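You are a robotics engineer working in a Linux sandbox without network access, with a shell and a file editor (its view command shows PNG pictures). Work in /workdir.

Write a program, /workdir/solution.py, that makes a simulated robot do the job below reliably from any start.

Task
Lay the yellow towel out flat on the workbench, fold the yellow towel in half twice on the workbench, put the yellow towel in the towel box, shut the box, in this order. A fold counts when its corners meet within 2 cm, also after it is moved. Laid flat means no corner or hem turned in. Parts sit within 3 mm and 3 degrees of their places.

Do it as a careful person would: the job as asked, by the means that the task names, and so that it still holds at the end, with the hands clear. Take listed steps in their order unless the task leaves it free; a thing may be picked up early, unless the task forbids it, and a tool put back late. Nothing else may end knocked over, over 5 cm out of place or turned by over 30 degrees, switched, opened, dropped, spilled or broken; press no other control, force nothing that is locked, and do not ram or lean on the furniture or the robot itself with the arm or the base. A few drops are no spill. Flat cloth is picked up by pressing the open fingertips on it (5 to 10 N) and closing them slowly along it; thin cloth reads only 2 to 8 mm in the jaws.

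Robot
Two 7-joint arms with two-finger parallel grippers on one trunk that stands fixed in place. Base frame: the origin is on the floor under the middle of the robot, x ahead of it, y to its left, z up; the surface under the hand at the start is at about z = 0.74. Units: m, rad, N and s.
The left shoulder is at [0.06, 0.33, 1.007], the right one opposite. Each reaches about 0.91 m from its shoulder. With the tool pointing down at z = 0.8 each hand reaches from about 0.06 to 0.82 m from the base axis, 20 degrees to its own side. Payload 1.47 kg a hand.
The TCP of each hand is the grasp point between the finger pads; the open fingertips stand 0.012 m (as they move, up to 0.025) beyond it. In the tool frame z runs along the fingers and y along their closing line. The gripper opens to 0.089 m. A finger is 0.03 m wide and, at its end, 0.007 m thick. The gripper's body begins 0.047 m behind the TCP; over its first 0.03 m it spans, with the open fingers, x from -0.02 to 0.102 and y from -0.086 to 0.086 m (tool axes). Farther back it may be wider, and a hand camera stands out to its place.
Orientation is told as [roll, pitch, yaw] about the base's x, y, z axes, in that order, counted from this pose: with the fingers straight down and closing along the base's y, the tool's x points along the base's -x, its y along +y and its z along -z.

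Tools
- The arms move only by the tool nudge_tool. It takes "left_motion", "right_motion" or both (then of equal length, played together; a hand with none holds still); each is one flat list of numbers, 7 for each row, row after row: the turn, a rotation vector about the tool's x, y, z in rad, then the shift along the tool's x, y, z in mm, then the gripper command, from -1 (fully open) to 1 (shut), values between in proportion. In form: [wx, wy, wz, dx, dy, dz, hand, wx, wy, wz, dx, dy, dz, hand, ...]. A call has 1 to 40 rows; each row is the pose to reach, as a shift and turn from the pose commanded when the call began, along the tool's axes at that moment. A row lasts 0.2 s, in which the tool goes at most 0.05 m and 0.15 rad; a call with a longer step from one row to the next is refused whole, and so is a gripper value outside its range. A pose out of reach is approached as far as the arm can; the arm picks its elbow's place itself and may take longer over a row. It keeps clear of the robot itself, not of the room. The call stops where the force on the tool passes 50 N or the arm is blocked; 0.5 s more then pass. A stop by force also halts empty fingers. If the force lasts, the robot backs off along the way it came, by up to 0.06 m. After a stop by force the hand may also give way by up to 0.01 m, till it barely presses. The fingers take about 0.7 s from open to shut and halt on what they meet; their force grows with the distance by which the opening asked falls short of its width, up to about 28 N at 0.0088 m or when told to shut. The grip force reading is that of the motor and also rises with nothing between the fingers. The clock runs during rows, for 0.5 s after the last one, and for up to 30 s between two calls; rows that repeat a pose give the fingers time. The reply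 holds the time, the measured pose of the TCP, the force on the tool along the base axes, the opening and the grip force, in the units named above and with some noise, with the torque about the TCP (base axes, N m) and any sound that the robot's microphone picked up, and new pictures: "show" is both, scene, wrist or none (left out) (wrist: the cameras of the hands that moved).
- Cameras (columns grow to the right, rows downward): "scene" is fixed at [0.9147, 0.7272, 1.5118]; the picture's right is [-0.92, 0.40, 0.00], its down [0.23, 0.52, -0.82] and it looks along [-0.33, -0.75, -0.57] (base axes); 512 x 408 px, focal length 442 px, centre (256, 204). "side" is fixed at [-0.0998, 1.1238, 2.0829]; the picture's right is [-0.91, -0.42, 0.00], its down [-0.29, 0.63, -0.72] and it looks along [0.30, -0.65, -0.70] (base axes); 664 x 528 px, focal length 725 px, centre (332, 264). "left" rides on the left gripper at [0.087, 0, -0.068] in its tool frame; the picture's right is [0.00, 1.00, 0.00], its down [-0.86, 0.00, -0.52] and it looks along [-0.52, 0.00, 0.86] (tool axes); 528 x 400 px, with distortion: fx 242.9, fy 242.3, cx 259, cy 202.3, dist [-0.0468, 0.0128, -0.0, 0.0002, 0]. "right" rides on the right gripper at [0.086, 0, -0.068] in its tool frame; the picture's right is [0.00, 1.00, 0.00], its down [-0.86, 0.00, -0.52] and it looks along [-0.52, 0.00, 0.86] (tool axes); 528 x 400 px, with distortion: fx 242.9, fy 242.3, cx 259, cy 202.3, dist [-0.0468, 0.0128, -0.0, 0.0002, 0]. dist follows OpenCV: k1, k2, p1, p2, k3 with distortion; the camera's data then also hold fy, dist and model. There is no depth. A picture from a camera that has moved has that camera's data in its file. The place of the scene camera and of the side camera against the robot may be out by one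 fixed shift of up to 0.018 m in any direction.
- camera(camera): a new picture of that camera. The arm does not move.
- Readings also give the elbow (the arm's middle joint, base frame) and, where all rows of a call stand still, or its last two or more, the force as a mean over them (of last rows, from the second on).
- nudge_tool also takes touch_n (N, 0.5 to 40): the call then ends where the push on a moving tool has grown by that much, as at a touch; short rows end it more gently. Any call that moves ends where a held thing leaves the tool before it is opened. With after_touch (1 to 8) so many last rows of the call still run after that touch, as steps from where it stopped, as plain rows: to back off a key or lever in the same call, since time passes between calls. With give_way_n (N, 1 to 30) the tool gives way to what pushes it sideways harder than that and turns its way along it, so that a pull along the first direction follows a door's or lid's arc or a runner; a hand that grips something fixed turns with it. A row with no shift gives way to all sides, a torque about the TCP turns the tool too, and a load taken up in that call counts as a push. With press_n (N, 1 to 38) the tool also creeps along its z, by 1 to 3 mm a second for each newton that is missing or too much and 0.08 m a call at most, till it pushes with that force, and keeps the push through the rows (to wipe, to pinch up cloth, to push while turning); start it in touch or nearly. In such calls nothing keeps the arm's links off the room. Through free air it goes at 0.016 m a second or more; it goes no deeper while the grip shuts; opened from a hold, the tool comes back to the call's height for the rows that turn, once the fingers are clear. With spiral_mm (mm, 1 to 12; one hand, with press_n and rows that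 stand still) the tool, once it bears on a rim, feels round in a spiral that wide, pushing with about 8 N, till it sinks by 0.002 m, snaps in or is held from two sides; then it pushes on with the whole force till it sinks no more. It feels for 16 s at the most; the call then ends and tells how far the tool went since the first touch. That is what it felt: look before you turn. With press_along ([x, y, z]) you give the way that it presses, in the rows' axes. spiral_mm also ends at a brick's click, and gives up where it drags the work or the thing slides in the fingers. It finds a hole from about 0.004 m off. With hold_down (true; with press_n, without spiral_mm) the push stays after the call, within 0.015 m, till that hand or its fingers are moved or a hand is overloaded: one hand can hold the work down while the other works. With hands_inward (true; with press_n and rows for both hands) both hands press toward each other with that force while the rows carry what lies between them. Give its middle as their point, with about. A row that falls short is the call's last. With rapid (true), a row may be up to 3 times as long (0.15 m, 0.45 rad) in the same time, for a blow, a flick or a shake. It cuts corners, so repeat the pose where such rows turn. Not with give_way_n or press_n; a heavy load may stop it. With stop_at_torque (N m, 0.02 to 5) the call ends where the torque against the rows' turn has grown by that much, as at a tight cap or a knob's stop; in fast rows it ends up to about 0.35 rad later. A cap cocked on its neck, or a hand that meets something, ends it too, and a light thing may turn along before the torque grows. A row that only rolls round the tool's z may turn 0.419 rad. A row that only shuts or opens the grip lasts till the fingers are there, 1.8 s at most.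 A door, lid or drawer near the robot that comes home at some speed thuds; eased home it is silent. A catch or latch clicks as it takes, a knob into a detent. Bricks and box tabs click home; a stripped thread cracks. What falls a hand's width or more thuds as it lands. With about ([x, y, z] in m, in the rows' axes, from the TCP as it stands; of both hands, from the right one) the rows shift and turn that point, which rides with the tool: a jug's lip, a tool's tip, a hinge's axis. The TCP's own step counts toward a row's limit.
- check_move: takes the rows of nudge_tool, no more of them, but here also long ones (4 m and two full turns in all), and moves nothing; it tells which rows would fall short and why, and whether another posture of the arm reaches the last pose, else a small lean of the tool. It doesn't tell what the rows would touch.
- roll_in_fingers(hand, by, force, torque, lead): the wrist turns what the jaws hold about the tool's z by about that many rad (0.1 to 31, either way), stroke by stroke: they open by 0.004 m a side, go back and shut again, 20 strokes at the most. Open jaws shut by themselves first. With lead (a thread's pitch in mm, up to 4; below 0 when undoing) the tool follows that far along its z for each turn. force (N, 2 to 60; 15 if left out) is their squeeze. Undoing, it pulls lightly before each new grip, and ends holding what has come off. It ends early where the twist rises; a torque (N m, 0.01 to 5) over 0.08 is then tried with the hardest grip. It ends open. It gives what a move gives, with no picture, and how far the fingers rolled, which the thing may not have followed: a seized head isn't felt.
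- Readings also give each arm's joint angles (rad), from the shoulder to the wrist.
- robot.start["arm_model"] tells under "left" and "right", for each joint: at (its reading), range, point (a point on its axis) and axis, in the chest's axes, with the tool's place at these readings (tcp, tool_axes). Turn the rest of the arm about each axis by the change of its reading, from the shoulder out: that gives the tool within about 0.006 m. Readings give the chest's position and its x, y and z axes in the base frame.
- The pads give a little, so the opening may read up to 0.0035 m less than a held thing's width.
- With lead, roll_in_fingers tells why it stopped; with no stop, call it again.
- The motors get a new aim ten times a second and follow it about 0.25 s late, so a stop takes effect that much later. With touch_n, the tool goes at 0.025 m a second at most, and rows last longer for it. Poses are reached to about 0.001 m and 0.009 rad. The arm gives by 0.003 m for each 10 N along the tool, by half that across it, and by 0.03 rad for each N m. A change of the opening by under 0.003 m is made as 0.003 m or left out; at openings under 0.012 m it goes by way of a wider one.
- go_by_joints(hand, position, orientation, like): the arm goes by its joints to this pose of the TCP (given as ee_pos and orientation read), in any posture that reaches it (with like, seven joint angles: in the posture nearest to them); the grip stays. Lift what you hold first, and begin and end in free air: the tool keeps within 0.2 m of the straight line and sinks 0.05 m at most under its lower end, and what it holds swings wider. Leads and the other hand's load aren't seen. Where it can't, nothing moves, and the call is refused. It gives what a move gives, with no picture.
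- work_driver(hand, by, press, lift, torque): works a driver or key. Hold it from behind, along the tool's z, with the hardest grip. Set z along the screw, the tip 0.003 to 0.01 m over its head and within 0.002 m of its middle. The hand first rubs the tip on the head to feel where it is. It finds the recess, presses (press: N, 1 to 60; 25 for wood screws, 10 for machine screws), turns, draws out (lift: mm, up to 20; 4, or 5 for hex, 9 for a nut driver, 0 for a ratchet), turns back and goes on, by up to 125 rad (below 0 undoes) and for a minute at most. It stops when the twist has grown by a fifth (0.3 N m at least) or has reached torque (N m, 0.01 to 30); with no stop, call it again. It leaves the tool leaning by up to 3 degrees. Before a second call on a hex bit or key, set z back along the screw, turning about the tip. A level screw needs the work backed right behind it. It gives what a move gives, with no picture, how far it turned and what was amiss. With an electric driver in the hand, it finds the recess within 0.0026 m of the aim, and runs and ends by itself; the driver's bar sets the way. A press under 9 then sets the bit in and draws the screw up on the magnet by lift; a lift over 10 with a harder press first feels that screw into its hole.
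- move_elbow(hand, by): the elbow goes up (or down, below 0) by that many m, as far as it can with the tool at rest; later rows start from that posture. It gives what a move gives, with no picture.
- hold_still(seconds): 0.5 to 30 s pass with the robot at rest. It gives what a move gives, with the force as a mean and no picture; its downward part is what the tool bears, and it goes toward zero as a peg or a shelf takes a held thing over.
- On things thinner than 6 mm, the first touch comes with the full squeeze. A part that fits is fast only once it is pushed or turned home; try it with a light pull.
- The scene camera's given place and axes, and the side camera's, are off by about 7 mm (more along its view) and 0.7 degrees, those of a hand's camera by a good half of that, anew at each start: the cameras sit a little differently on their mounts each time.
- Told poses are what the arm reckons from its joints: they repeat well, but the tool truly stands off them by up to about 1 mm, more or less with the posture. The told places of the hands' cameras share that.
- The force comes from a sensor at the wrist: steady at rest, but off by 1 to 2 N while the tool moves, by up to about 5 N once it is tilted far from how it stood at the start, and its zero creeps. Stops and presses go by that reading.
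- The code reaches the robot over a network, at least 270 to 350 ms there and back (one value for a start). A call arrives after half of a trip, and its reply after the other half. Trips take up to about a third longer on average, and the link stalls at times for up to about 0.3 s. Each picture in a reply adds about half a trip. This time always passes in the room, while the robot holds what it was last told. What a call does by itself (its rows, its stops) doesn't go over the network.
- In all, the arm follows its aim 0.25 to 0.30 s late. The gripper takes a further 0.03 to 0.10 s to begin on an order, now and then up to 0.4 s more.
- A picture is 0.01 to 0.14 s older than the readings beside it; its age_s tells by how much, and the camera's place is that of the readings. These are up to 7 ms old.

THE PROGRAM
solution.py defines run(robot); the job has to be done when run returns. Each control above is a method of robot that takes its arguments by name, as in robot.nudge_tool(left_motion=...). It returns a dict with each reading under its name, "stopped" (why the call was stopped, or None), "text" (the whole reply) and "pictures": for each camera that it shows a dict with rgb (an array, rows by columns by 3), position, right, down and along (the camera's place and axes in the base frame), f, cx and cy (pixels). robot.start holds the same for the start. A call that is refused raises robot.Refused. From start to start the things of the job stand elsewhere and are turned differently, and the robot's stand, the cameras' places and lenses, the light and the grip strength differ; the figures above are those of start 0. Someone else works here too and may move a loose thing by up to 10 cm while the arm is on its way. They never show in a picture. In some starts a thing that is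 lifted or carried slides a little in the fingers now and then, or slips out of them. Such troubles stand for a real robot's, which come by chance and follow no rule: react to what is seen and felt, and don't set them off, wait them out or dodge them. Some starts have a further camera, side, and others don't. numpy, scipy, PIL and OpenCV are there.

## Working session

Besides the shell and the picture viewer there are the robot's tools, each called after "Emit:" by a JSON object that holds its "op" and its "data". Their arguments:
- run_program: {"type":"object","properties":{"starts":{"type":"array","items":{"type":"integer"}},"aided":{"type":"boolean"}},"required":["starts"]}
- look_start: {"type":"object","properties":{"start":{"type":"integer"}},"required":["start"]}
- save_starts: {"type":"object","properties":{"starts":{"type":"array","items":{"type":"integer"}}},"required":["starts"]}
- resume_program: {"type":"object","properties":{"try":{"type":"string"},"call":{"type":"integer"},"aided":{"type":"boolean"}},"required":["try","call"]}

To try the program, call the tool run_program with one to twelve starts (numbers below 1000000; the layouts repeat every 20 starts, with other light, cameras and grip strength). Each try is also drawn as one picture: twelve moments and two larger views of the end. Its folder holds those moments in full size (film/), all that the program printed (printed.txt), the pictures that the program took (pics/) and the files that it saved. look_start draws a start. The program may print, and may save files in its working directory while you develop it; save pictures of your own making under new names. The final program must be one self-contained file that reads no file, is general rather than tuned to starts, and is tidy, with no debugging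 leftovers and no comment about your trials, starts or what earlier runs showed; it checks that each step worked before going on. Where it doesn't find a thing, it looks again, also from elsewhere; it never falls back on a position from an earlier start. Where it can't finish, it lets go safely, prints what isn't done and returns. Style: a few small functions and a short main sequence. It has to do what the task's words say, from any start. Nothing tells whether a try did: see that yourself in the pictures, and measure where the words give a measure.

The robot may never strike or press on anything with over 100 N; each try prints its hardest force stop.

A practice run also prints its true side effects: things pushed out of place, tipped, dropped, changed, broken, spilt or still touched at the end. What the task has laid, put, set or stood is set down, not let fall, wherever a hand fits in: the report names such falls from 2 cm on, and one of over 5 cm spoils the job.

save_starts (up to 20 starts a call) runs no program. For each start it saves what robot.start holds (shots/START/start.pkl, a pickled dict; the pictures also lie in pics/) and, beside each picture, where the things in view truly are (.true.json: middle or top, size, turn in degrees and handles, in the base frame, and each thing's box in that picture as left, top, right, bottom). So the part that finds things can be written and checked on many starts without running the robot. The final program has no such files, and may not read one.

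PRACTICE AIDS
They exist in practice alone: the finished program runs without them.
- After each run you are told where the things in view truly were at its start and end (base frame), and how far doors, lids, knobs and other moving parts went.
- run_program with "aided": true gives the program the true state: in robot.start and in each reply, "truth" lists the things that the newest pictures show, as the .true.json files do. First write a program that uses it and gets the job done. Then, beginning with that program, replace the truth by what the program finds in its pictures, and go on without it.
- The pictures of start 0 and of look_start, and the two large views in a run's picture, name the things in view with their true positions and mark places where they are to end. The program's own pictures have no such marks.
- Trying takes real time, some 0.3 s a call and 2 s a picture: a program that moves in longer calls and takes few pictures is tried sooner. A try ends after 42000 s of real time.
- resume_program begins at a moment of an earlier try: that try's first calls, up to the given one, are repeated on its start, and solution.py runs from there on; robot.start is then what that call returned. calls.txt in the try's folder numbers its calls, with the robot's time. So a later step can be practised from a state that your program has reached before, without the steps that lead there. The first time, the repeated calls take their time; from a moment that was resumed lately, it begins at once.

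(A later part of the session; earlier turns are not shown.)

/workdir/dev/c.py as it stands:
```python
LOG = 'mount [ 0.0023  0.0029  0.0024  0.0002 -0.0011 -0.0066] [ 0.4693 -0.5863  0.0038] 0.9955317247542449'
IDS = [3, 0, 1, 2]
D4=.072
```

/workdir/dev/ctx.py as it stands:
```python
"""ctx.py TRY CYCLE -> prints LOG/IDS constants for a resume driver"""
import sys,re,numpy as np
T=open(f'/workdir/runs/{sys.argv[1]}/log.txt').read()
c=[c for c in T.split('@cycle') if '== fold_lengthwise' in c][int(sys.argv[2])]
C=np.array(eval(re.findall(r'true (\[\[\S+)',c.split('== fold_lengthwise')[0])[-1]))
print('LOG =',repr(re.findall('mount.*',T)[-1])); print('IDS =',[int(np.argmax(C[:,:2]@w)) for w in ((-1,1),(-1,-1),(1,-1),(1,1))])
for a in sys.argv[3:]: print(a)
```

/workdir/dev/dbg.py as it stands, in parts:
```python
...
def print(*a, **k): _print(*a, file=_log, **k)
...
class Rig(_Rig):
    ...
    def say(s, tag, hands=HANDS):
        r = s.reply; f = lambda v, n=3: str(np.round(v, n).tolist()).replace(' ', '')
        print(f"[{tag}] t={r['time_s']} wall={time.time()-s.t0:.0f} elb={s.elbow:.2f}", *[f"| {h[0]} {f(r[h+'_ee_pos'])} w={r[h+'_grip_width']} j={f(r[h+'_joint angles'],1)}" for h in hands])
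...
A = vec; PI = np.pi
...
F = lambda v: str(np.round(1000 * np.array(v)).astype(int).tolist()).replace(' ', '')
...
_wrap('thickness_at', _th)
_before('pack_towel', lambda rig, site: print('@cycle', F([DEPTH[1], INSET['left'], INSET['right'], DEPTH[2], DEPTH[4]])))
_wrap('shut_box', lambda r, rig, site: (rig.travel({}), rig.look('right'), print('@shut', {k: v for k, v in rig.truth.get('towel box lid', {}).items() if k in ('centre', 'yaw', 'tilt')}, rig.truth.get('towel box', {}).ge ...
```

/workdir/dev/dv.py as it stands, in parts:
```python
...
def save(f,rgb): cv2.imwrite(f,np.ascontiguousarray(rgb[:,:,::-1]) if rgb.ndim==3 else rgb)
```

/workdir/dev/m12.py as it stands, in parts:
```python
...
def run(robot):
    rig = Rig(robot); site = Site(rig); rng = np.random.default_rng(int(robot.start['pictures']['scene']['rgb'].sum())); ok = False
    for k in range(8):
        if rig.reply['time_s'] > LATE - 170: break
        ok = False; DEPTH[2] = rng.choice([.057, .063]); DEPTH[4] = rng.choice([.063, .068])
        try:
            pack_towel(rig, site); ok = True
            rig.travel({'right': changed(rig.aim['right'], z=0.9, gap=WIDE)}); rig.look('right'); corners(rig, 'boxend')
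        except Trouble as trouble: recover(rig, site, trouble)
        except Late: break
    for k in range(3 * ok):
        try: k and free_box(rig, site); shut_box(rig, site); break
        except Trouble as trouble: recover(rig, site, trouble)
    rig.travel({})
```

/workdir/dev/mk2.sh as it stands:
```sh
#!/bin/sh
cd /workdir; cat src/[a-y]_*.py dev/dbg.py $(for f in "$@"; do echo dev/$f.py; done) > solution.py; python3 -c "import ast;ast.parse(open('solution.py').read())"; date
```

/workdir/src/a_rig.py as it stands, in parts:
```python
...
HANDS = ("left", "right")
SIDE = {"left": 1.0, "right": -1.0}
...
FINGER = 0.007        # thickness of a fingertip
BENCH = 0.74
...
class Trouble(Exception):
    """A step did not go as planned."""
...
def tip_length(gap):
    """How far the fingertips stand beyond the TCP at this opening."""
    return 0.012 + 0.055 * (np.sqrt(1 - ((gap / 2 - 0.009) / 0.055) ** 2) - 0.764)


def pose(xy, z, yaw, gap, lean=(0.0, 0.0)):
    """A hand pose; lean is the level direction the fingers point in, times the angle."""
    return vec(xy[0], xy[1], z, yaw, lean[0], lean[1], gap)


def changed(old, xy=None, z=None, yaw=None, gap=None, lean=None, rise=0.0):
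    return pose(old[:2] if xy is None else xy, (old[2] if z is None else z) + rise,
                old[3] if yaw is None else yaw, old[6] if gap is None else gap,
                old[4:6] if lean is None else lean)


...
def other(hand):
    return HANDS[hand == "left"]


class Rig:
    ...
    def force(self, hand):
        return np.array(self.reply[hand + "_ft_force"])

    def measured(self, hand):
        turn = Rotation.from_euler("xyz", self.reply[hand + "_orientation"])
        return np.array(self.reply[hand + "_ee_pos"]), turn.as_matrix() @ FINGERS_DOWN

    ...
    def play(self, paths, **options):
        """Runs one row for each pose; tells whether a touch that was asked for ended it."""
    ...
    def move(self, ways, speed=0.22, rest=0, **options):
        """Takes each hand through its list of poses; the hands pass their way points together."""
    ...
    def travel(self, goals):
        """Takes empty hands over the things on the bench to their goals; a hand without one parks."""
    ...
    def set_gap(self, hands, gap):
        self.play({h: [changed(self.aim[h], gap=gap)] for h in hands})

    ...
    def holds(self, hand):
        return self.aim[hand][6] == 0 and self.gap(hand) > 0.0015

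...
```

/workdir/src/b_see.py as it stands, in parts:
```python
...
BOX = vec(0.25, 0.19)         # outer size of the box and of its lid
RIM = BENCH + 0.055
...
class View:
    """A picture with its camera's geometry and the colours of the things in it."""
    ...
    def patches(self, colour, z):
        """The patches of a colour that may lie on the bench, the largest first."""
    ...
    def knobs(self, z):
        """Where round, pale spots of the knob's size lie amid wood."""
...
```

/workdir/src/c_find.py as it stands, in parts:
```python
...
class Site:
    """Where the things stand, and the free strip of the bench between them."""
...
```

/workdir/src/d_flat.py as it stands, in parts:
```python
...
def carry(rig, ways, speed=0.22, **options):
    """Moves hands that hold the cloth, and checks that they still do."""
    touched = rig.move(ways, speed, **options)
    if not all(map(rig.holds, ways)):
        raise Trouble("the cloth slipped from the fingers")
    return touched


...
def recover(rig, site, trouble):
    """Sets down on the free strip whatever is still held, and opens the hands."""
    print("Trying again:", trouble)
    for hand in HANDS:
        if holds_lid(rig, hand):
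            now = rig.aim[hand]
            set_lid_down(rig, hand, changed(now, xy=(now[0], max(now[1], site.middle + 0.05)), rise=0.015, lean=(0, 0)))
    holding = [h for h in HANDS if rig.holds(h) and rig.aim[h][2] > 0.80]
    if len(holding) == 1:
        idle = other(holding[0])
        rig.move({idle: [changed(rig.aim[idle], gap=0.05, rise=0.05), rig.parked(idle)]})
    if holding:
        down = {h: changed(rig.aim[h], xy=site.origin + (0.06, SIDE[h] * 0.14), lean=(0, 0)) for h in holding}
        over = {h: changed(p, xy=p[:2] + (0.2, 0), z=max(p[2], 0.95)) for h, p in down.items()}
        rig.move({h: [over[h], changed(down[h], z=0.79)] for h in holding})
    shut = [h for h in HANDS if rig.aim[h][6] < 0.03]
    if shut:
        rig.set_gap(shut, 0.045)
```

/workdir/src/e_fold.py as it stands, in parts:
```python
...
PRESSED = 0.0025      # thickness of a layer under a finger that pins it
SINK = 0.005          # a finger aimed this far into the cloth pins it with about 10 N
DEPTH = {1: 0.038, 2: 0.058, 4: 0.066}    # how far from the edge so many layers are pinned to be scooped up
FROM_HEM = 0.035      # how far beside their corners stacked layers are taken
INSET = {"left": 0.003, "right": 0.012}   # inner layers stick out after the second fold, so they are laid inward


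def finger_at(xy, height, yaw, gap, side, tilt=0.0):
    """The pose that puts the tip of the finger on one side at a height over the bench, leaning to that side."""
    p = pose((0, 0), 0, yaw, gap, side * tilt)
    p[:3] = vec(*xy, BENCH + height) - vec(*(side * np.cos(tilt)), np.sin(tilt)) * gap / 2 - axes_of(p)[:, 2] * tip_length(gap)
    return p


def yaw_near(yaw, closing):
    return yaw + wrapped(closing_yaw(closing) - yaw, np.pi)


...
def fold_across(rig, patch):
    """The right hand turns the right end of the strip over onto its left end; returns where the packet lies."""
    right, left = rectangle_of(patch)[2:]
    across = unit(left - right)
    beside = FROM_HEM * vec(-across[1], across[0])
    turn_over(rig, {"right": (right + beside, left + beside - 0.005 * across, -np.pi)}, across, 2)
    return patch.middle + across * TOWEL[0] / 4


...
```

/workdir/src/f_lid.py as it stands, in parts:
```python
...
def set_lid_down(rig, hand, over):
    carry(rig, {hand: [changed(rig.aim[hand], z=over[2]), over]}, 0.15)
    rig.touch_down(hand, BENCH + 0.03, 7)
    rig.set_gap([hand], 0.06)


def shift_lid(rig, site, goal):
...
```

View /workdir/runs/072_start102/film.png

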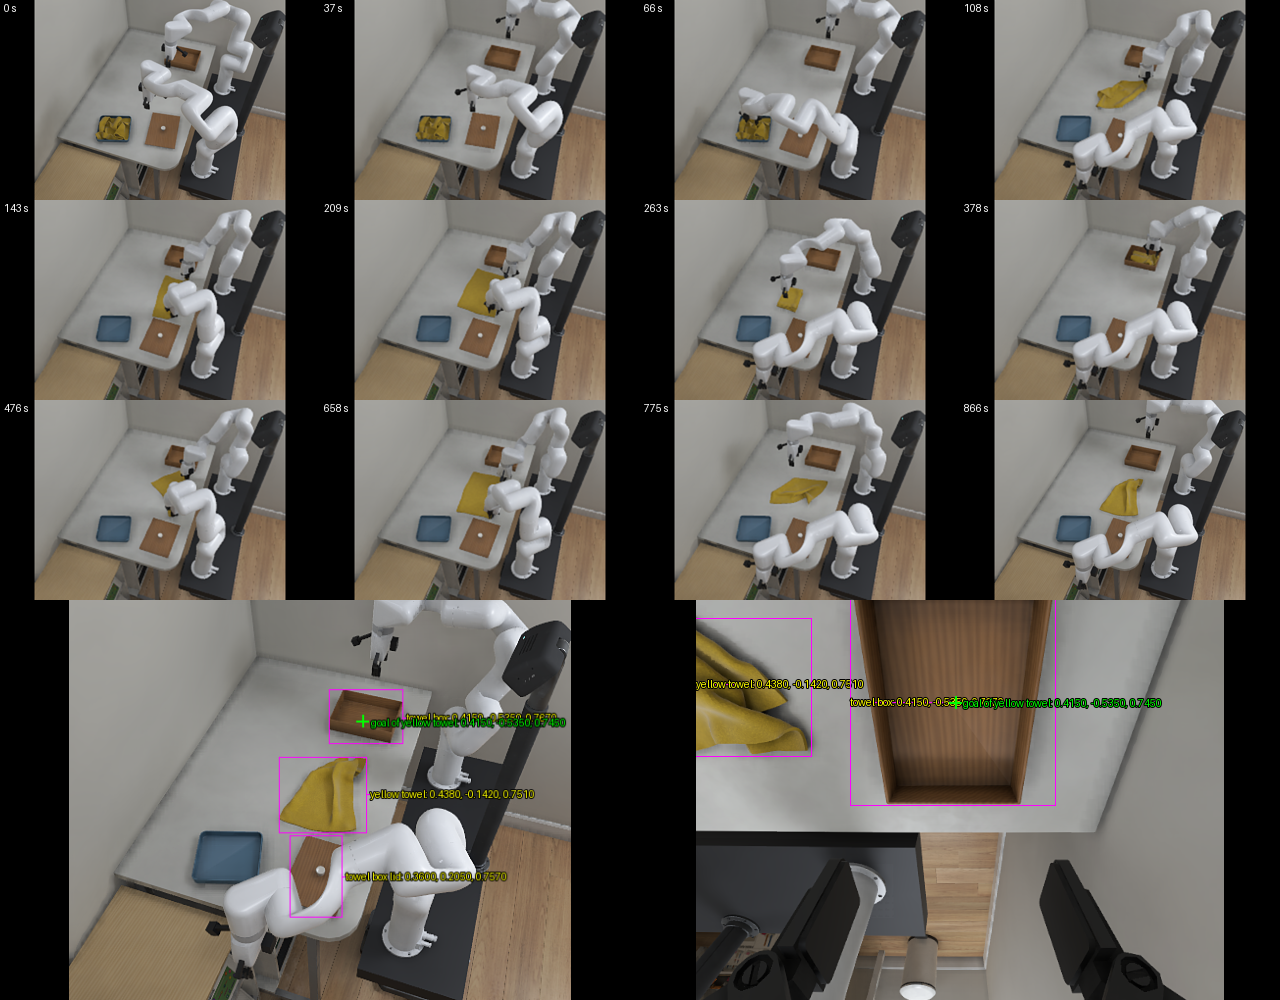

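```bash
cd /workdir; python3 - <<'E'
import glob,re,collections
n=collections.Counter()
for f in sorted(glob.glob('runs/06[359]_*/log.txt')):
    L=open(f).read().split('\n')
    for i,l in enumerate(L):
        for h,p,j in re.findall(r'\| (.) (\S+) w=\S+ j=(\S+)',l):
            j=eval(j); tag=l.split(']')[0]; n[tag,h]+=1
            if max(map(abs,j[:3]))>1.5: 
                n[tag,h,'tw']+=1
                if max(map(abs,j[:3]))>2.2 or 'pinch' in tag: print(f[5:16],tag,h,p,j)
print(n)
E
ls runs/072_start102/pics | sed -n '18,50p' | tr '\n' ' '; grep -n camera runs/072_start102/calls.txt | sed -n '18,40p' | tr '\n' ';'
```

```text
063_start60 [pinched l [0.314,-0.006,0.769] [-1.2, -0.4, 2.2, 2.4, 0.6, 0.6, 1.0]
063_start60 [carried l [0.52,-0.036,1.057] [-1.9, -0.5, 2.3, 1.2, 0.4, 1.5, -1.9]
063_start60 [carried taut l [0.52,-0.035,1.06] [-1.9, -0.5, 2.3, 1.2, 0.4, 1.5, -1.9]
063_start60 [carried l [0.681,-0.037,1.06] [-2.3, -0.8, 2.4, 0.8, 0.6, 1.3, -2.0]
063_start60 [carried l [0.33,-0.037,0.776] [-1.4, -0.4, 2.4, 2.3, 0.5, 0.6, -1.8]
063_start60 [swung True l [0.33,-0.039,0.95] [-1.8, 0.0, 2.8, 2.1, -0.0, 1.1, -1.4]
063_start64 [carried r [0.32,-0.502,0.989] [1.8, 0.7, -2.5, 2.5, 0.4, 1.3, 0.6]
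063_start64 [carried r [0.508,-0.633,0.8] [1.9, -0.6, -2.4, 1.9, -0.6, 0.8, 1.4]
063_start64 [carried r [0.507,-0.633,0.794] [1.9, -0.6, -2.4, 1.9, -0.6, 0.8, 1.4]
063_start67 [carried r [0.321,-0.402,0.991] [2.0, 1.0, -2.5, 2.6, 0.5, 1.5, 0.8]
063_start70 [carried r [0.574,-0.319,0.784] [2.4, -0.6, -2.3, 2.0, -0.7, 0.8, -1.1]
063_start70 [carried r [0.574,-0.319,0.774] [2.4, -0.6, -2.3, 2.0, -0.7, 0.8, -1.1]
063_start73 [pinched l [0.331,0.046,0.772] [-0.9, -0.8, 1.8, 2.4, 1.1, 0.9, 0.3]
063_start73 [carried l [0.679,0.011,1.06] [-2.3, -0.8, 2.2, 0.9, 0.7, 1.5, -2.1]
063_start74 [pinched l [0.344,-0.009,0.771] [1.6, 0.3, -0.7, 2.3, 0.4, 0.6, -1.4]
063_start74 [carried r [0.507,-0.632,0.794] [1.8, -0.7, -2.3, 1.9, -0.7, 0.9, 1.4]
063_start76 [carried l [0.548,0.02,0.784] [-1.9, -0.8, 2.3, 1.7, 0.7, 0.9, -1.4]
063_start76 [carried l [0.549,0.021,0.774] [-1.9, -0.8, 2.3, 1.7, 0.7, 0.9, -1.5]
063_start79 [pinched l [0.32,0.028,0.77] [-1.2, -0.3, 2.1, 2.5, 0.6, 0.5, -1.8]
065_start61 [pinched l [0.32,0.002,0.77] [-0.9, -0.8, 1.9, 2.4, 1.1, 0.9, 0.5]
065_start61 [carried l [0.68,0.023,1.06] [-2.3, -0.8, 2.2, 0.8, 0.7, 1.5, -2.1]
065_start63 [after l [0.382,0.62,1.019] [-2.3, 0.8, 1.9, 2.0, -0.7, 1.5, -0.2]
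065_start63 [after l [0.381,0.62,1.02] [-2.3, 0.8, 2.0, 2.0, -0.7, 1.5, -0.2]
065_start65 [carried r [0.32,-0.339,0.991] [2.3, 0.9, -2.6, 2.6, 0.5, 1.4, 1.0]
065_start65 [carried r [0.506,-0.469,0.8] [2.0, -0.4, -2.3, 2.2, -0.5, 0.7, 1.6]
065_start65 [carried r [0.507,-0.469,0.793] [2.0, -0.4, -2.3, 2.2, -0.5, 0.7, 1.6]
065_start71 [pinched r [0.417,-0.431,0.783] [1.3, -0.7, -1.7, 2.5, -1.0, 0.8, -1.1]
065_start71 [pinched r [0.342,-0.194,0.769] [1.6, -0.2, -1.2, 2.8, -0.4, 0.4, 1.7]
065_start71 [carried r [0.68,-0.244,1.06] [2.8, -0.8, -2.1, 0.9, -0.7, 1.7, 1.2]
065_start71 [pinched r [0.441,-0.288,0.767] [1.9, -0.5, -1.9, 2.5, -0.8, 0.6, -0.2]
065_start71 [carried r [0.679,-0.228,1.059] [2.8, -0.9, -1.9, 0.9, -0.8, 1.8, -1.9]
065_start71 [carried r [0.534,-0.222,0.784] [2.4, -0.6, -2.2, 2.1, -0.7, 0.8, -0.8]
065_start71 [carried r [0.534,-0.222,0.774] [2.5, -0.6, -2.2, 2.1, -0.7, 0.7, -0.8]
065_start75 [pinched l [0.353,0.084,0.768] [-1.3, -0.3, 2.1, 2.6, 0.5, 0.5, -1.7]
065_start75 [carried r [0.369,-0.388,0.99] [1.9, 0.9, -2.3, 2.4, 0.6, 1.4, 0.8]
065_start77 [pinched r [0.493,-0.216,0.769] [-1.9, -0.5, 2.2, 2.3, 0.7, 0.7, 0.4]
065_start77 [carried r [0.507,-0.67,0.801] [1.7, -0.7, -2.3, 1.8, -0.7, 0.9, 1.4]
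065_start77 [carried r [0.507,-0.669,0.794] [1.7, -0.8, -2.3, 1.8, -0.7, 0.9, 1.4]
065_start78 [carried l [0.543,-0.021,0.783] [-1.8, -0.9, 2.3, 1.6, 0.8, 1.0, -1.4]
065_start78 [carried l [0.543,-0.023,0.774] [-1.8, -0.9, 2.3, 1.6, 0.8, 1.0, -1.4]
065_start78 [pinched l [0.345,0.026,0.776] [-1.0, -0.9, 1.8, 2.4, 1.1, 1.0, 0.4]
065_start78 [pinched l [0.306,-0.033,0.77] [-1.2, -0.5, 2.2, 2.3, 0.7, 0.6, -1.6]
065_start82 [carried r [0.27,-0.437,0.989] [2.0, 1.0, -2.7, 2.6, 0.4, 1.4, 0.7]
065_start82 [carried r [0.456,-0.568,0.8] [1.8, -0.4, -2.3, 2.2, -0.4, 0.7, 1.4]
065_start82 [carried r [0.456,-0.569,0.793] [1.8, -0.4, -2.3, 2.2, -0.5, 0.7, 1.4]
065_start82 [pinched r [0.401,-0.527,0.782] [1.2, -0.6, -1.8, 2.5, -0.9, 0.8, -1.4]
065_start82 [RECOVER r [0.564,-0.154,1.049] [2.5, -0.4, -1.9, 1.5, -0.4, 1.5, 0.6]
065_start89 [carried r [0.68,-0.351,1.059] [2.6, -0.8, -2.1, 0.9, -0.7, 1.7, -2.1]
065_start94 [carried r [0.507,-0.62,0.794] [1.8, -0.7, -2.3, 1.9, -0.7, 0.9, 1.5]
065_start94 [carried r [0.68,-0.392,1.058] [2.5, -0.9, -1.8, 0.9, -0.9, 1.8, -2.1]
069_start80 [after r [0.573,-0.1,1.049] [2.8, -0.5, -2.0, 1.4, -0.4, 1.5, 0.7]
069_start80 [after r [0.572,-0.098,1.05] [2.8, -0.5, -2.0, 1.4, -0.4, 1.5, 0.7]
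069_start85 [carried r [0.307,-0.336,0.99] [2.2, 1.1, -2.5, 2.6, 0.5, 1.5, 1.0]
069_start85 [pinched r [0.439,-0.421,0.783] [1.6, -0.3, -1.9, 2.5, -0.6, 0.6, -1.4]
069_start85 [carried r [0.68,-0.209,1.059] [2.9, -0.8, -2.1, 0.8, -0.7, 1.7, -1.9]
069_start85 [carried r [0.308,-0.336,0.991] [2.3, 1.0, -2.6, 2.6, 0.5, 1.5, 1.0]
069_start86 [carried r [0.68,-0.294,1.059] [2.6, -0.9, -1.8, 0.9, -0.9, 1.8, -1.9]
069_start86 [carried r [0.68,-0.281,1.06] [2.7, -0.8, -2.1, 0.9, -0.6, 1.7, 1.1]
069_start86 [pinched r [0.42,-0.449,0.784] [1.6, -0.2, -1.9, 2.6, -0.4, 0.5, -1.6]
069_start87 [carried r [0.33,-0.291,0.778] [2.4, 0.4, -2.0, 2.9, 0.7, 0.6, -2.7]
069_start88 [carried r [0.271,-0.437,0.989] [2.0, 1.0, -2.6, 2.6, 0.4, 1.5, 0.6]
069_start88 [carried r [0.68,-0.346,1.059] [2.6, -0.8, -2.1, 0.9, -0.7, 1.7, -2.1]
069_start88 [after l [0.379,0.619,1.018] [-2.3, 0.7, 2.0, 2.0, -0.7, 1.5, -0.2]
069_start88 [after l [0.38,0.62,1.02] [-2.3, 0.7, 2.0, 2.0, -0.7, 1.5, -0.2]
069_start89 [carried r [0.679,-0.354,1.06] [2.6, -0.8, -2.0, 0.9, -0.7, 1.7, -2.1]
069_start90 [after l [0.571,-0.056,0.881] [3.1, -1.3, -1.6, 1.3, -1.3, 1.6, -0.0]
069_start91 [carried r [0.258,-0.337,0.989] [2.3, 1.2, -2.6, 2.7, 0.5, 1.6, 0.9]
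069_start91 [pinched l [0.326,0.135,0.77] [1.6, -0.0, -1.0, 2.8, -0.1, 0.4, -1.4]
069_start91 [carried l [0.33,0.135,0.777] [2.4, 0.2, -1.7, 2.7, 0.4, 0.5, -2.0]
069_start91 [pinched r [0.418,-0.43,0.784] [1.3, -0.9, -1.6, 2.5, -1.2, 1.0, -1.0]
069_start94 [carried r [0.509,-0.62,0.801] [1.8, -0.6, -2.3, 1.9, -0.7, 0.9, 1.4]
069_start94 [carried r [0.51,-0.62,0.795] [1.8, -0.7, -2.3, 1.9, -0.7, 0.9, 1.5]
069_start96 [after l [0.381,0.622,1.024] [-2.3, 0.7, 2.0, 2.0, -0.7, 1.5, -0.2]
069_start96 [after l [0.38,0.619,1.02] [-2.3, 0.7, 2.0, 2.0, -0.7, 1.5, -0.2]
Counter({('[carried', 'r'): 2144, ('[carried', 'l'): 1360, ('[after', 'l'): 987, ('[after', 'r'): 987, ('[pinched', 'r'): 575, ('[pinched', 'l'): 395, ('[carried taut', 'l'): 280, ('[carried taut', 'r'): 280, ('[RECOVER', 'l'): 109, ('[RECOVER', 'r'): 109, ('[carried', 'r', 'tw'): 103, ('[swung True', 'r'): 102, ('[swung True', 'l'): 72, ('[carried', 'l', 'tw'): 41, ('[after', 'l', 'tw'): 18, ('[swung True', 'r', 'tw'): 15, ('[pinched', 'l', 'tw'): 9, ('[pinched', 'r', 'tw'): 8, ('[carried taut', 'l', 'tw'): 6, ('[carried taut', 'r', 'tw'): 6, ('[after', 'r', 'tw'): 6, ('[swung True', 'l', 'tw'): 4, ('[RECOVER', 'r', 'tw'): 2, ('[swung False', 'r'): 1, ('[swung False', 'r', 'tw'): 1})
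012_right.png 018_right.json 018_right.png 020_left.json 020_left.png 023_left.json 023_left.png 025_left.json 025_left.png 028_left.json 028_left.png 038_left.json 038_left.png 041_left.json 041_left.png 043_left.json 043_left.png 045_left.json 045_left.png 057_right.json 057_right.png 069_right.json 069_right.png 085_right.json 085_right.png 101_right.json 101_right.png 108_right.json 108_right.png 121_right.json 121_right.png 132_right.json 132_right.png 77:77 184.2 s camera;83:83 204.1 s camera;93:93 236.3 s camera;103:103 261.0 s camera;105:105 263.2 s camera;119:119 297.8 s camera;121:121 301.9 s camera;133:133 337.2 s camera;135:135 341.4 s camera;137:137 344.2 s camera;139:139 346.5 s camera;141:141 350.3 s camera;143:143 352.7 s camera;145:145 357.5 s camera;147:147 360.9 s camera;149:149 364.6 s camera;151:151 368.8 s camera;153:153 372.8 s camera;161:161 400.9 s camera;170:170 425.3 s camera;179:179 449.6 s camera;191:191 482.8 s camera;203:203 515.6 s camera;
```

```bash
cd /workdir; ls runs/072_start102/pics | grep png | tr '\n' ' '; cat src/[a-y]_*.py > /tmp/sol.py; cat > /tmp/t.py <<'E'
import sys,json; sys.path.insert(0,'/tmp')
from sol import *
from PIL import Image
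def load(p):
    j=json.load(open(p[:-4]+'.json')); j['rgb']=np.array(Image.open(p).convert('RGB')); return j
out=[]
for n in sys.argv[2:]:
    pic=load(f'/workdir/runs/{sys.argv[1]}/pics/{n}_right.png'); v=View(pic)
    print(n,[np.round(k,3) for k in v.knobs(RIM)],[(round(p.area/BOX.prod(),2),np.round(p.size,3),np.round(p.middle,3)) for p in v.patches('wood',RIM)[:3]])
    m=np.zeros(v.masks['wood'].shape+(3,),np.uint8); m[v.masks['wood']]=(150,70,20); m[v.masks['towel']]=(255,230,0); m[v.masks['pale']]=(200,200,200)
    out.append(np.vstack([pic['rgb'],m[::2,::2]]))
Image.fromarray(np.hstack(out)).save('/tmp/o.png')
E
python3 /tmp/t.py 072_start102 132 108
```

```text
000_left.png 000_right.png 000_scene.png 000_side.png 003_right.png 005_right.png 007_right.png 010_right.png 012_right.png 018_right.png 020_left.png 023_left.png 025_left.png 028_left.png 038_left.png 041_left.png 043_left.png 045_left.png 057_right.png 069_right.png 085_right.png 101_right.png 108_right.png 121_right.png 132_right.png 135_right.png 151_right.png 153_right.png 167_right.png 169_right.png 171_right.png 173_right.png 175_right.png 177_right.png 180_left.png 182_left.png 184_left.png 186_right.png 188_right.png 198_right.png 208_right.png 218_right.png 231_right.png 244_right.png 260_right.png 275_right.png 288_right.png 292_right.png 303_right.png 314_right.png 316_right.png 327_right.png 336_right.png 346_right.png 348_right.png 360_right.png 132 [array([0.381, 0.19 ])] [(np.float64(0.86), array([0.494, 0.162]), array([0.231, 0.394])), (np.float64(0.77), array([0.34 , 0.164]), array([ 0.392, -0.452])), (np.float64(0.73), array([0.22 , 0.168]), array([0.397, 0.176]))]
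108 [array([0.375, 0.182])] [(np.float64(0.99), array([0.256, 0.228]), array([ 0.416, -0.513])), (np.float64(0.68), array([0.222, 0.167]), array([0.388, 0.164]))]
```

View /tmp/o.png

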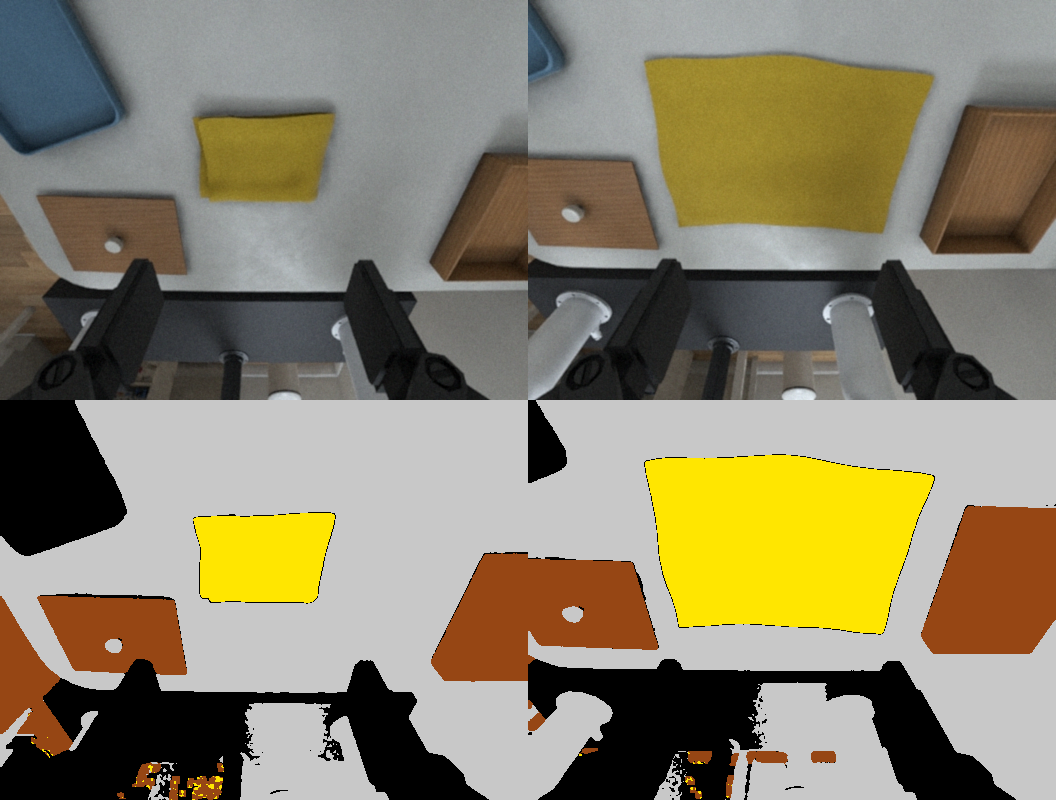

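```bash
cd /workdir; python3 /tmp/t.py 072_start102 167 169 171
```

```text
167 [] [(np.float64(0.47), array([0.251, 0.194]), array([ 0.413, -0.536]))]
169 [] [(np.float64(0.4), array([0.252, 0.19 ]), array([ 0.415, -0.531]))]
171 [] [(np.float64(0.4), array([0.263, 0.19 ]), array([ 0.421, -0.53 ]))]
```

View /tmp/o.png

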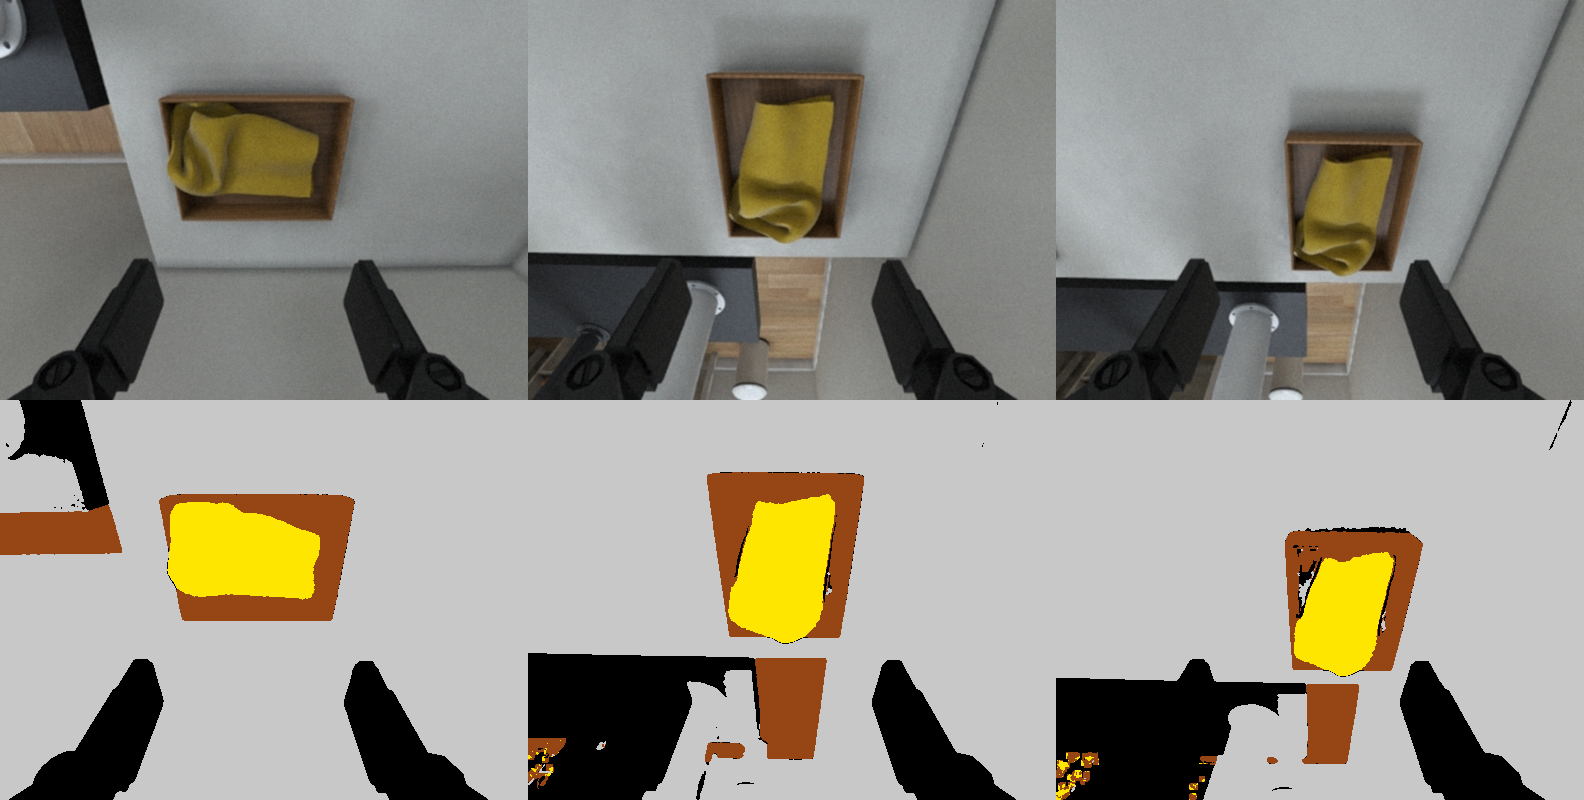

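```bash
cd /workdir; python3 - <<'E'
p='src/d_flat.py'; s=open(p).read()
old=s[s.index('    holding = [h for h in HANDS if rig.holds(h) and rig.aim[h][2] > 0.80]'):]
new='''    carrier = min((h for h in HANDS if rig.holds(h) and rig.aim[h][2] > 0.80), key=rig.is_twisted, default=None)
    shut = [h for h in HANDS if h != carrier and rig.aim[h][6] < 0.03]
    if shut:
        rig.set_gap(shut, 0.045)
    if carrier:
        down = pose(site.origin + (0.06, 0.08 * SIDE[carrier]), 0.79, 0.8 * np.pi * SIDE[carrier], 0)
        rig.travel({carrier: changed(down, xy=down[:2] + (0.2, 0), z=max(rig.aim[carrier][2], 0.98))})
        rig.move({carrier: [down]})
        rig.set_gap([carrier], 0.045)
'''
s=s.replace(old,new); open(p,'w').write(s)
p='src/f_lid.py'; s=open(p).read()
s=s.replace('''    carry(rig, {hand: [changed(rig.aim[hand], z=over[2]), over]}, 0.15)
''','''    try:
        carry(rig, {hand: [changed(rig.aim[hand], z=over[2]), over]}, 0.15)
    except OutOfReach:
        rig.travel({hand: over})
''')
open(p,'w').write(s)
E
grep -n "other(" src/*; cat > dev/m17.py <<'E'
def run(robot):
    rig = Rig(robot); site = Site.__new__(Site); site.near = .33; site.box = A(.517, -.535, 0); site.lid = A(.436, .206, PI / 2); site.tray = np.zeros((0, 2), np.float32)
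    rig.aside['right'] = -.535
    recover(rig, site, 'x'); rig.say('done'); rig.travel({}); rig.say('parked')
E
dev/mk2.sh m17
```

```text
src/a_rig.py:103:def other(hand):
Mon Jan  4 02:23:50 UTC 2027
```

Emit:
{"op": "resume_program", "data": {"try": "072_start110", "call": 137}}

```text
start 110: the program ran to its end; ended at 356 s after 7 calls; force stops 0; side effects: none; picture: runs/074_start110/film.png
truly, at the start (base frame, m): yellow towel middle [0.705, 0.164, 0.762], its own corners [[0.698, 0.103, 0.76], [0.829, 0.163, 0.796], [0.672, 0.29, 0.776], [0.574, 0.14, 0.747]], 33% lying open; workbench top [0.697, -0.195, 0.74], turned -90.0 degrees; towel box top [0.517, -0.535, 0.745], turned -90.0 degrees; towel box lid middle [0.436, 0.186, 0.757], turned -2.0 degrees; towel box middle [0.517, -0.535, 0.767], turned -90.0 degrees; drip tray middle [0.703, 0.161, 0.754], turned -123.0 degrees
truly, at the end (base frame, m): yellow towel middle [0.505, -0.249, 0.76], its own corners [[0.505, -0.268, 0.742], [0.434, -0.261, 0.746], [0.426, -0.21, 0.754], [0.415, -0.212, 0.743]], 25% lying open; workbench top [0.697, -0.195, 0.74], turned -90.0 degrees; towel box top [0.517, -0.535, 0.745], turned -90.0 degrees; towel box lid middle [0.436, 0.206, 0.757], turned 1.0 degrees; towel box middle [0.517, -0.535, 0.767], turned -90.0 degrees
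```

```bash
cd /workdir; cat runs/074_start110/log.txt
```

```text
[RECOVER] t=337.1 wall=0 elb=0.00 | l [0.548,0.021,1.057] w=0.0043 j=[2.9,-1.0,-1.4,1.2,-1.1,1.9,-1.2] | r [0.551,-0.329,1.056] w=0.0048 j=[0.3,0.0,-0.3,1.7,0.0,1.4,-2.4]
Trying again: x
   swing left [0.5485 0.021  1.0566 0.792  0.0028 0.0028 0.045 ]
[swung True] t=344.0 wall=17 elb=-0.33 | l [0.549,0.021,1.056] w=0.0444 j=[-0.3,0.7,1.4,1.3,-0.7,1.7,-1.4]
[done] t=352.6 wall=47 elb=-0.33 | l [0.379,0.619,1.021] w=0.0883 j=[-2.3,0.8,2.0,2.0,-0.7,1.5,-0.2] | r [0.391,-0.235,0.79] w=0.0444 j=[0.5,-0.0,-0.2,2.7,-0.0,0.5,-0.3]
[parked] t=356.3 wall=51 elb=-0.37 | l [0.379,0.619,1.021] w=0.0883 j=[-2.3,0.8,2.0,2.0,-0.7,1.5,-0.2] | r [0.381,-0.533,1.02] w=0.0888 j=[0.1,-0.4,-0.6,2.2,-0.2,1.3,-0.4]
```

```bash
cd /workdir; python3 - <<'E'
p='src/a_rig.py'; s=open(p).read()
s=s.replace('''def other(hand):
    return HANDS[hand == "left"]


''',''); open(p,'w').write(s)
E
cat > dev/m18.py <<'E'
CL = {1: .0018, 2: .0018, 4: .0018}; STEP = False
def scooping(edge, inward, yaw, layers):
    depth, height = DEPTH[layers], layers * PRESSED
    return [finger_at(edge + depth * inward, height - SINK, yaw_near(yaw, inward), gap, inward, np.arcsin((height - CL[layers]) / (gap + FINGER)))
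            for gap in np.linspace(depth + 0.008, 0.011 + 0.0037 * layers, 8)]
def tips(rig, h):
    p, R = rig.measured(h); g = rig.gap(h)
    z = sorted(1000 * ((p + R[:, 2] * tip_length(g) + s * R[:, 1] * g / 2)[2] - BENCH) for s in (1, -1))
    return f'g{1000*g:.0f} {z[0]:.1f}/{z[1]:.1f} F{rig.force(h)[2]:.0f}'
def scoop(rig, ways):
    rig.travel({h: changed(way[0], rise=0.024) for h, way in ways.items()})
    rig.move({h: way[:1] for h, way in ways.items()}, speed=0.03, rest=1)
    print('@  pin', *[tips(rig, h) for h in ways])
    if STEP:
        for k in range(1, 8):
            rig.play({h: way[k:k + 1] for h, way in ways.items()}); print('@    ', *[tips(rig, h) for h in ways], rig.reply['right_gripper_force'])
        rig.play({h: [changed(way[-1], gap=0)] for h, way in ways.items()})
    else:
        rig.play({h: way[1:] + [changed(way[-1], gap=0)] for h, way in ways.items()})
    print('@  jaws', F([rig.gap(h) for h in ways])); print('@  shutat', *[tips(rig, h) for h in ways])
    if not all(map(rig.holds, ways)):
        raise Trouble("the fingers found no cloth")
    return {h: changed(rig.aim[h], lean=(0, 0)) for h in ways}
E
python3 dev/ctx.py 065_start80 0 D4=.063 > dev/c.py; echo "STEP=True" >> dev/c.py; dev/mk2.sh m18 m15 c
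```

```text
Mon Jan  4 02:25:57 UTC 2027
```

Emit:
{"op": "resume_program", "data": {"try": "065_start80", "call": 124, "aided": true}}

```text
start 80: the program ran to its end; ended at 364 s after 20 calls; force stops 0; side effects: none; picture: runs/075_start80/film.png
truly, at the start (base frame, m): yellow towel middle [0.739, 0.195, 0.762], its own corners [[0.768, 0.141, 0.76], [0.842, 0.264, 0.796], [0.641, 0.281, 0.776], [0.644, 0.102, 0.747]], 32% lying open; workbench top [0.647, -0.245, 0.74], turned -90.0 degrees; towel box top [0.467, -0.585, 0.745], turned -90.0 degrees; towel box lid middle [0.425, 0.177, 0.757], turned -1.0 degrees; drip tray middle [0.74, 0.192, 0.754], turned -89.0 degrees
truly, at the end (base frame, m): yellow towel middle [0.471, -0.575, 0.757], its own corners [[0.567, -0.648, 0.759], [0.559, -0.639, 0.766], [0.551, -0.648, 0.748], [0.566, -0.647, 0.748]], 27% lying open; workbench top [0.647, -0.245, 0.74], turned -90.0 degrees; towel box top [0.467, -0.585, 0.745], turned -90.0 degrees; towel box lid middle [0.425, 0.177, 0.757], turned -1.0 degrees; towel box middle [0.467, -0.585, 0.767], turned -90.0 degrees
```

```bash
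cd /workdir; grep '^@' runs/075_start80/log.txt
```

```text
@fold2  A2 [-1,5,5] B2 [3,9,16] B1 [-5,-1,20] MAX 13 zA1 0 top 29 t=320
@  pin g72 3.3/11.6 F11
@     g66 3.7/11.7 F10 3.5
@     g58 3.8/11.5 F10 3.7
@     g51 4.1/11.3 F12 3.5
@     g45 4.8/11.9 F11 3.0
@     g37 4.9/11.7 F12 2.3
@     g32 5.4/11.9 F13 3.5
@     g26 5.7/12.2 F11 0.7
@  jaws [15]
@  shutat g15 8.5/12.3 F14
@  jaws end [12]
@box    A2 [-1,15,0] B2 [0,16,11] B1 [-9,8,18] MAX 16 zA1 5 top 38 t=364
```

```bash
cd /workdir; python3 dev/ctx.py 065_start80 0 D4=.063 > dev/c.py; echo "CL[4]=-.0005" >> dev/c.py; dev/mk2.sh m18 m15 c
```

```text
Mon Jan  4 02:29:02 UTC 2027
```

Emit:
{"op": "resume_program", "data": {"try": "065_start80", "call": 124, "aided": true}}

```text
start 80: the program crashed; ended at 341 s after 7 calls; force stops 0; side effects: blot towel is still touched; picture: runs/076_start80/film.png
truly, at the start (base frame, m): yellow towel middle [0.739, 0.195, 0.762], its own corners [[0.768, 0.141, 0.76], [0.842, 0.264, 0.796], [0.641, 0.281, 0.776], [0.644, 0.102, 0.747]], 32% lying open; workbench top [0.647, -0.245, 0.74], turned -90.0 degrees; towel box top [0.467, -0.585, 0.745], turned -90.0 degrees; towel box lid middle [0.425, 0.177, 0.757], turned -1.0 degrees; drip tray middle [0.74, 0.192, 0.754], turned -89.0 degrees
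truly, at the end (base frame, m): yellow towel middle [0.462, -0.579, 0.765], its own corners [[0.519, -0.648, 0.799], [0.509, -0.639, 0.821], [0.512, -0.644, 0.774], [0.515, -0.648, 0.784]], 23% lying open; workbench top [0.647, -0.245, 0.74], turned -90.0 degrees; towel box top [0.467, -0.585, 0.745], turned -90.0 degrees; towel box lid middle [0.425, 0.177, 0.757], turned -1.0 degrees; towel box middle [0.467, -0.585, 0.767], turned -90.0 degrees
Traceback (most recent call last):
  File "solution.py", line 1270, in run
    stow(rig, site.box, p); find_box(rig, site.box)
    ~~~~^^^^^^^^^^^^^^^^^^
  File "solution.py", line 1180, in g
    before(*a, **k); return f(*a, **k)
                            ~^^^^^^^^^
  File "solution.py", line 965, in stow
    raise Trouble("a layer of the packet slipped from the fingers")
<run_path>.Trouble: a layer of the packet slipped from the fingers
```

```bash
cd /workdir; grep '^@' runs/076_start80/log.txt
```

```text
@fold2  A2 [-1,5,5] B2 [3,9,16] B1 [-5,-1,20] MAX 13 zA1 0 top 29 t=320
@  pin g72 2.1/12.0 F12
@  jaws [13]
@  shutat g13 8.2/12.4 F16
```

```bash
cd /workdir; python3 - <<'E'
p='dev/m18.py'; s=open(p).read()
s=s.replace("STEP = False","STEP = False; ROWS = {1: 8, 2: 8, 4: 8}").replace("0.0037 * layers, 8)]","0.0037 * layers, 8) for _ in range(ROWS[layers] // 8)]")
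open(p,'w').write(s)
p='dev/m12.py'; s=open(p).read()
s=s.replace("DEPTH[4] = rng.choice([.063, .068])","DEPTH[4] = rng.choice([.064, .069]); ROWS[4] = rng.choice([8, 24])")
open(p,'w').write(s)
p='dev/dbg.py'; s=open(p).read()
s=s.replace("print('@cycle', F([DEPTH[1], INSET['left'], INSET['right'], DEPTH[2], DEPTH[4]]))","print('@cycle', F([DEPTH[2], DEPTH[4], globals().get('ROWS', {4: 8})[4] / 1000]))")
open(p,'w').write(s)
E
python3 dev/ctx.py 065_start80 0 D4=.063 > dev/c.py; echo "ROWS[4]=24; DEPTH[4]=D4" >> dev/c.py; dev/mk2.sh m18 m12 m15 m13 c
```

```text
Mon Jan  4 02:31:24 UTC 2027
```

Emit:
{"op": "resume_program", "data": {"try": "065_start80", "call": 124, "aided": true}}

```text
start 80: the program crashed; ended at 387 s after 27 calls; force stops 0; side effects: blot towel is still touched; picture: runs/077_start80/film.png
truly, at the start (base frame, m): yellow towel middle [0.739, 0.195, 0.762], its own corners [[0.768, 0.141, 0.76], [0.842, 0.264, 0.796], [0.641, 0.281, 0.776], [0.644, 0.102, 0.747]], 32% lying open; workbench top [0.647, -0.245, 0.74], turned -90.0 degrees; towel box top [0.467, -0.585, 0.745], turned -90.0 degrees; towel box lid middle [0.425, 0.177, 0.757], turned -1.0 degrees; drip tray middle [0.74, 0.192, 0.754], turned -89.0 degrees
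truly, at the end (base frame, m): yellow towel middle [0.456, -0.579, 0.764], its own corners [[0.517, -0.649, 0.797], [0.508, -0.641, 0.822], [0.51, -0.646, 0.772], [0.513, -0.648, 0.782]], 23% lying open; workbench top [0.647, -0.245, 0.74], turned -90.0 degrees; towel box top [0.467, -0.585, 0.745], turned -90.0 degrees; towel box lid middle [0.425, 0.177, 0.757], turned -1.0 degrees; towel box middle [0.467, -0.585, 0.767], turned -90.0 degrees
Traceback (most recent call last):
  File "solution.py", line 1304, in run
    pack_towel(rig, site); find_box(rig, site.box); site.towel = site.box[:2]
    ~~~~~~~~~~^^^^^^^^^^^
  File "solution.py", line 1180, in g
    before(*a, **k); return f(*a, **k)
                            ~^^^^^^^^^
  File "solution.py", line 1092, in pack_towel
    stow(rig, site.box, check_folded(rig, packet.middle, TOWEL / 2, 4))
    ~~~~^^^^^^^^^^^^^^^^^^^^^^^^^^^^^^^^^^^^^^^^^^^^^^^^^^^^^^^^^^^^^^^
  File "solution.py", line 1180, in g
    before(*a, **k); return f(*a, **k)
                            ~^^^^^^^^^
  File "solution.py", line 965, in stow
    raise Trouble("a layer of the packet slipped from the fingers")
<run_path>.Trouble: a layer of the packet slipped from the fingers
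```

```bash
cd /workdir; grep '^@' runs/077_start80/log.txt;  grep '^@' runs/071_start80/log.txt
```

```text
@cycle [58,63,24]
@fold2  A2 [-1,5,5] B2 [3,9,16] B1 [-5,-1,20] MAX 13 zA1 0 top 29 t=322
@  size [209,148] fill 0.909
@  probe bench 16.5 reach [29,34,38,28]
@  probe bench 15.0 reach [7,12,16,6]
@  probe bench 15.7 reach [10,9,13,4]
@  meet True
@fold2  A2 [-1,5,5] B2 [2,9,16] B1 [-4,1,20] MAX 10 zA1 0 top 27 t=363
@  size [208,148] fill 0.916
@  pin g73 3.5/11.9 F11
@  jaws [13]
@  shutat g13 10.1/13.3 F16
@cycle [38,3,12,58,66]
@fold2  A2 [-1,5,5] B2 [3,9,16] B1 [-5,-1,20] MAX 13 zA1 0 top 29 t=322
@  size [209,148] fill 0.909
@  probe bench 16.5 reach [29,34,38,28]
@  probe bench 15.5 reach [7,12,16,6]
@  probe bench 15.7 reach [10,9,13,5]
@  meet True
@fold2  A2 [-1,6,5] B2 [2,10,16] B1 [-5,1,20] MAX 11 zA1 0 top 27 t=364
@  size [208,148] fill 0.916
@  jaws [17]
@  jaws end [13]
@box    A2 [-5,11,1] B2 [-7,12,12] B1 [-15,10,21] MAX 18 zA1 5 top 36 t=405
@  probe box 16.5 reach [23,34,35,33]
@  probe box 15.3 reach [1,12,13,11]
@  probe box 15.0 reach [13,8,6,-2]
@  meet True
@box    A2 [-5,11,1] B2 [-7,13,11] B1 [-14,10,18] MAX 17 zA1 5 top 34 t=446
```

```bash
cd /workdir; python3 - <<'E'
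p='dev/m12.py'; s=open(p).read()
s=s.replace("DEPTH[4] = rng.choice([.064, .069]); ROWS[4] = rng.choice([8, 24])","DEPTH[4] = rng.choice([.065, .070]); globals()['SHORT'] = rng.choice([.005, .009])")
open(p,'w').write(s)
p='dev/dbg.py'; s=open(p).read()
s=s.replace("globals().get('ROWS', {4: 8})[4] / 1000]","SHORT]")
open(p,'w').write(s)
p='src/e_fold.py'; s=open(p).read()
s=s.replace("left + beside - 0.005 * across","left + beside - SHORT * across")
s=s.replace('''so they are laid inward
''','''so they are laid inward
SHORT = 0.005         # and the second fold is laid this much short
''')
open(p,'w').write(s)
E
dev/mk2.sh m18 m12; python3 -c "import solution; print(solution.SHORT)"; rm -f log.txt
```

```text
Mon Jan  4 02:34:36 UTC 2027
0.005
```

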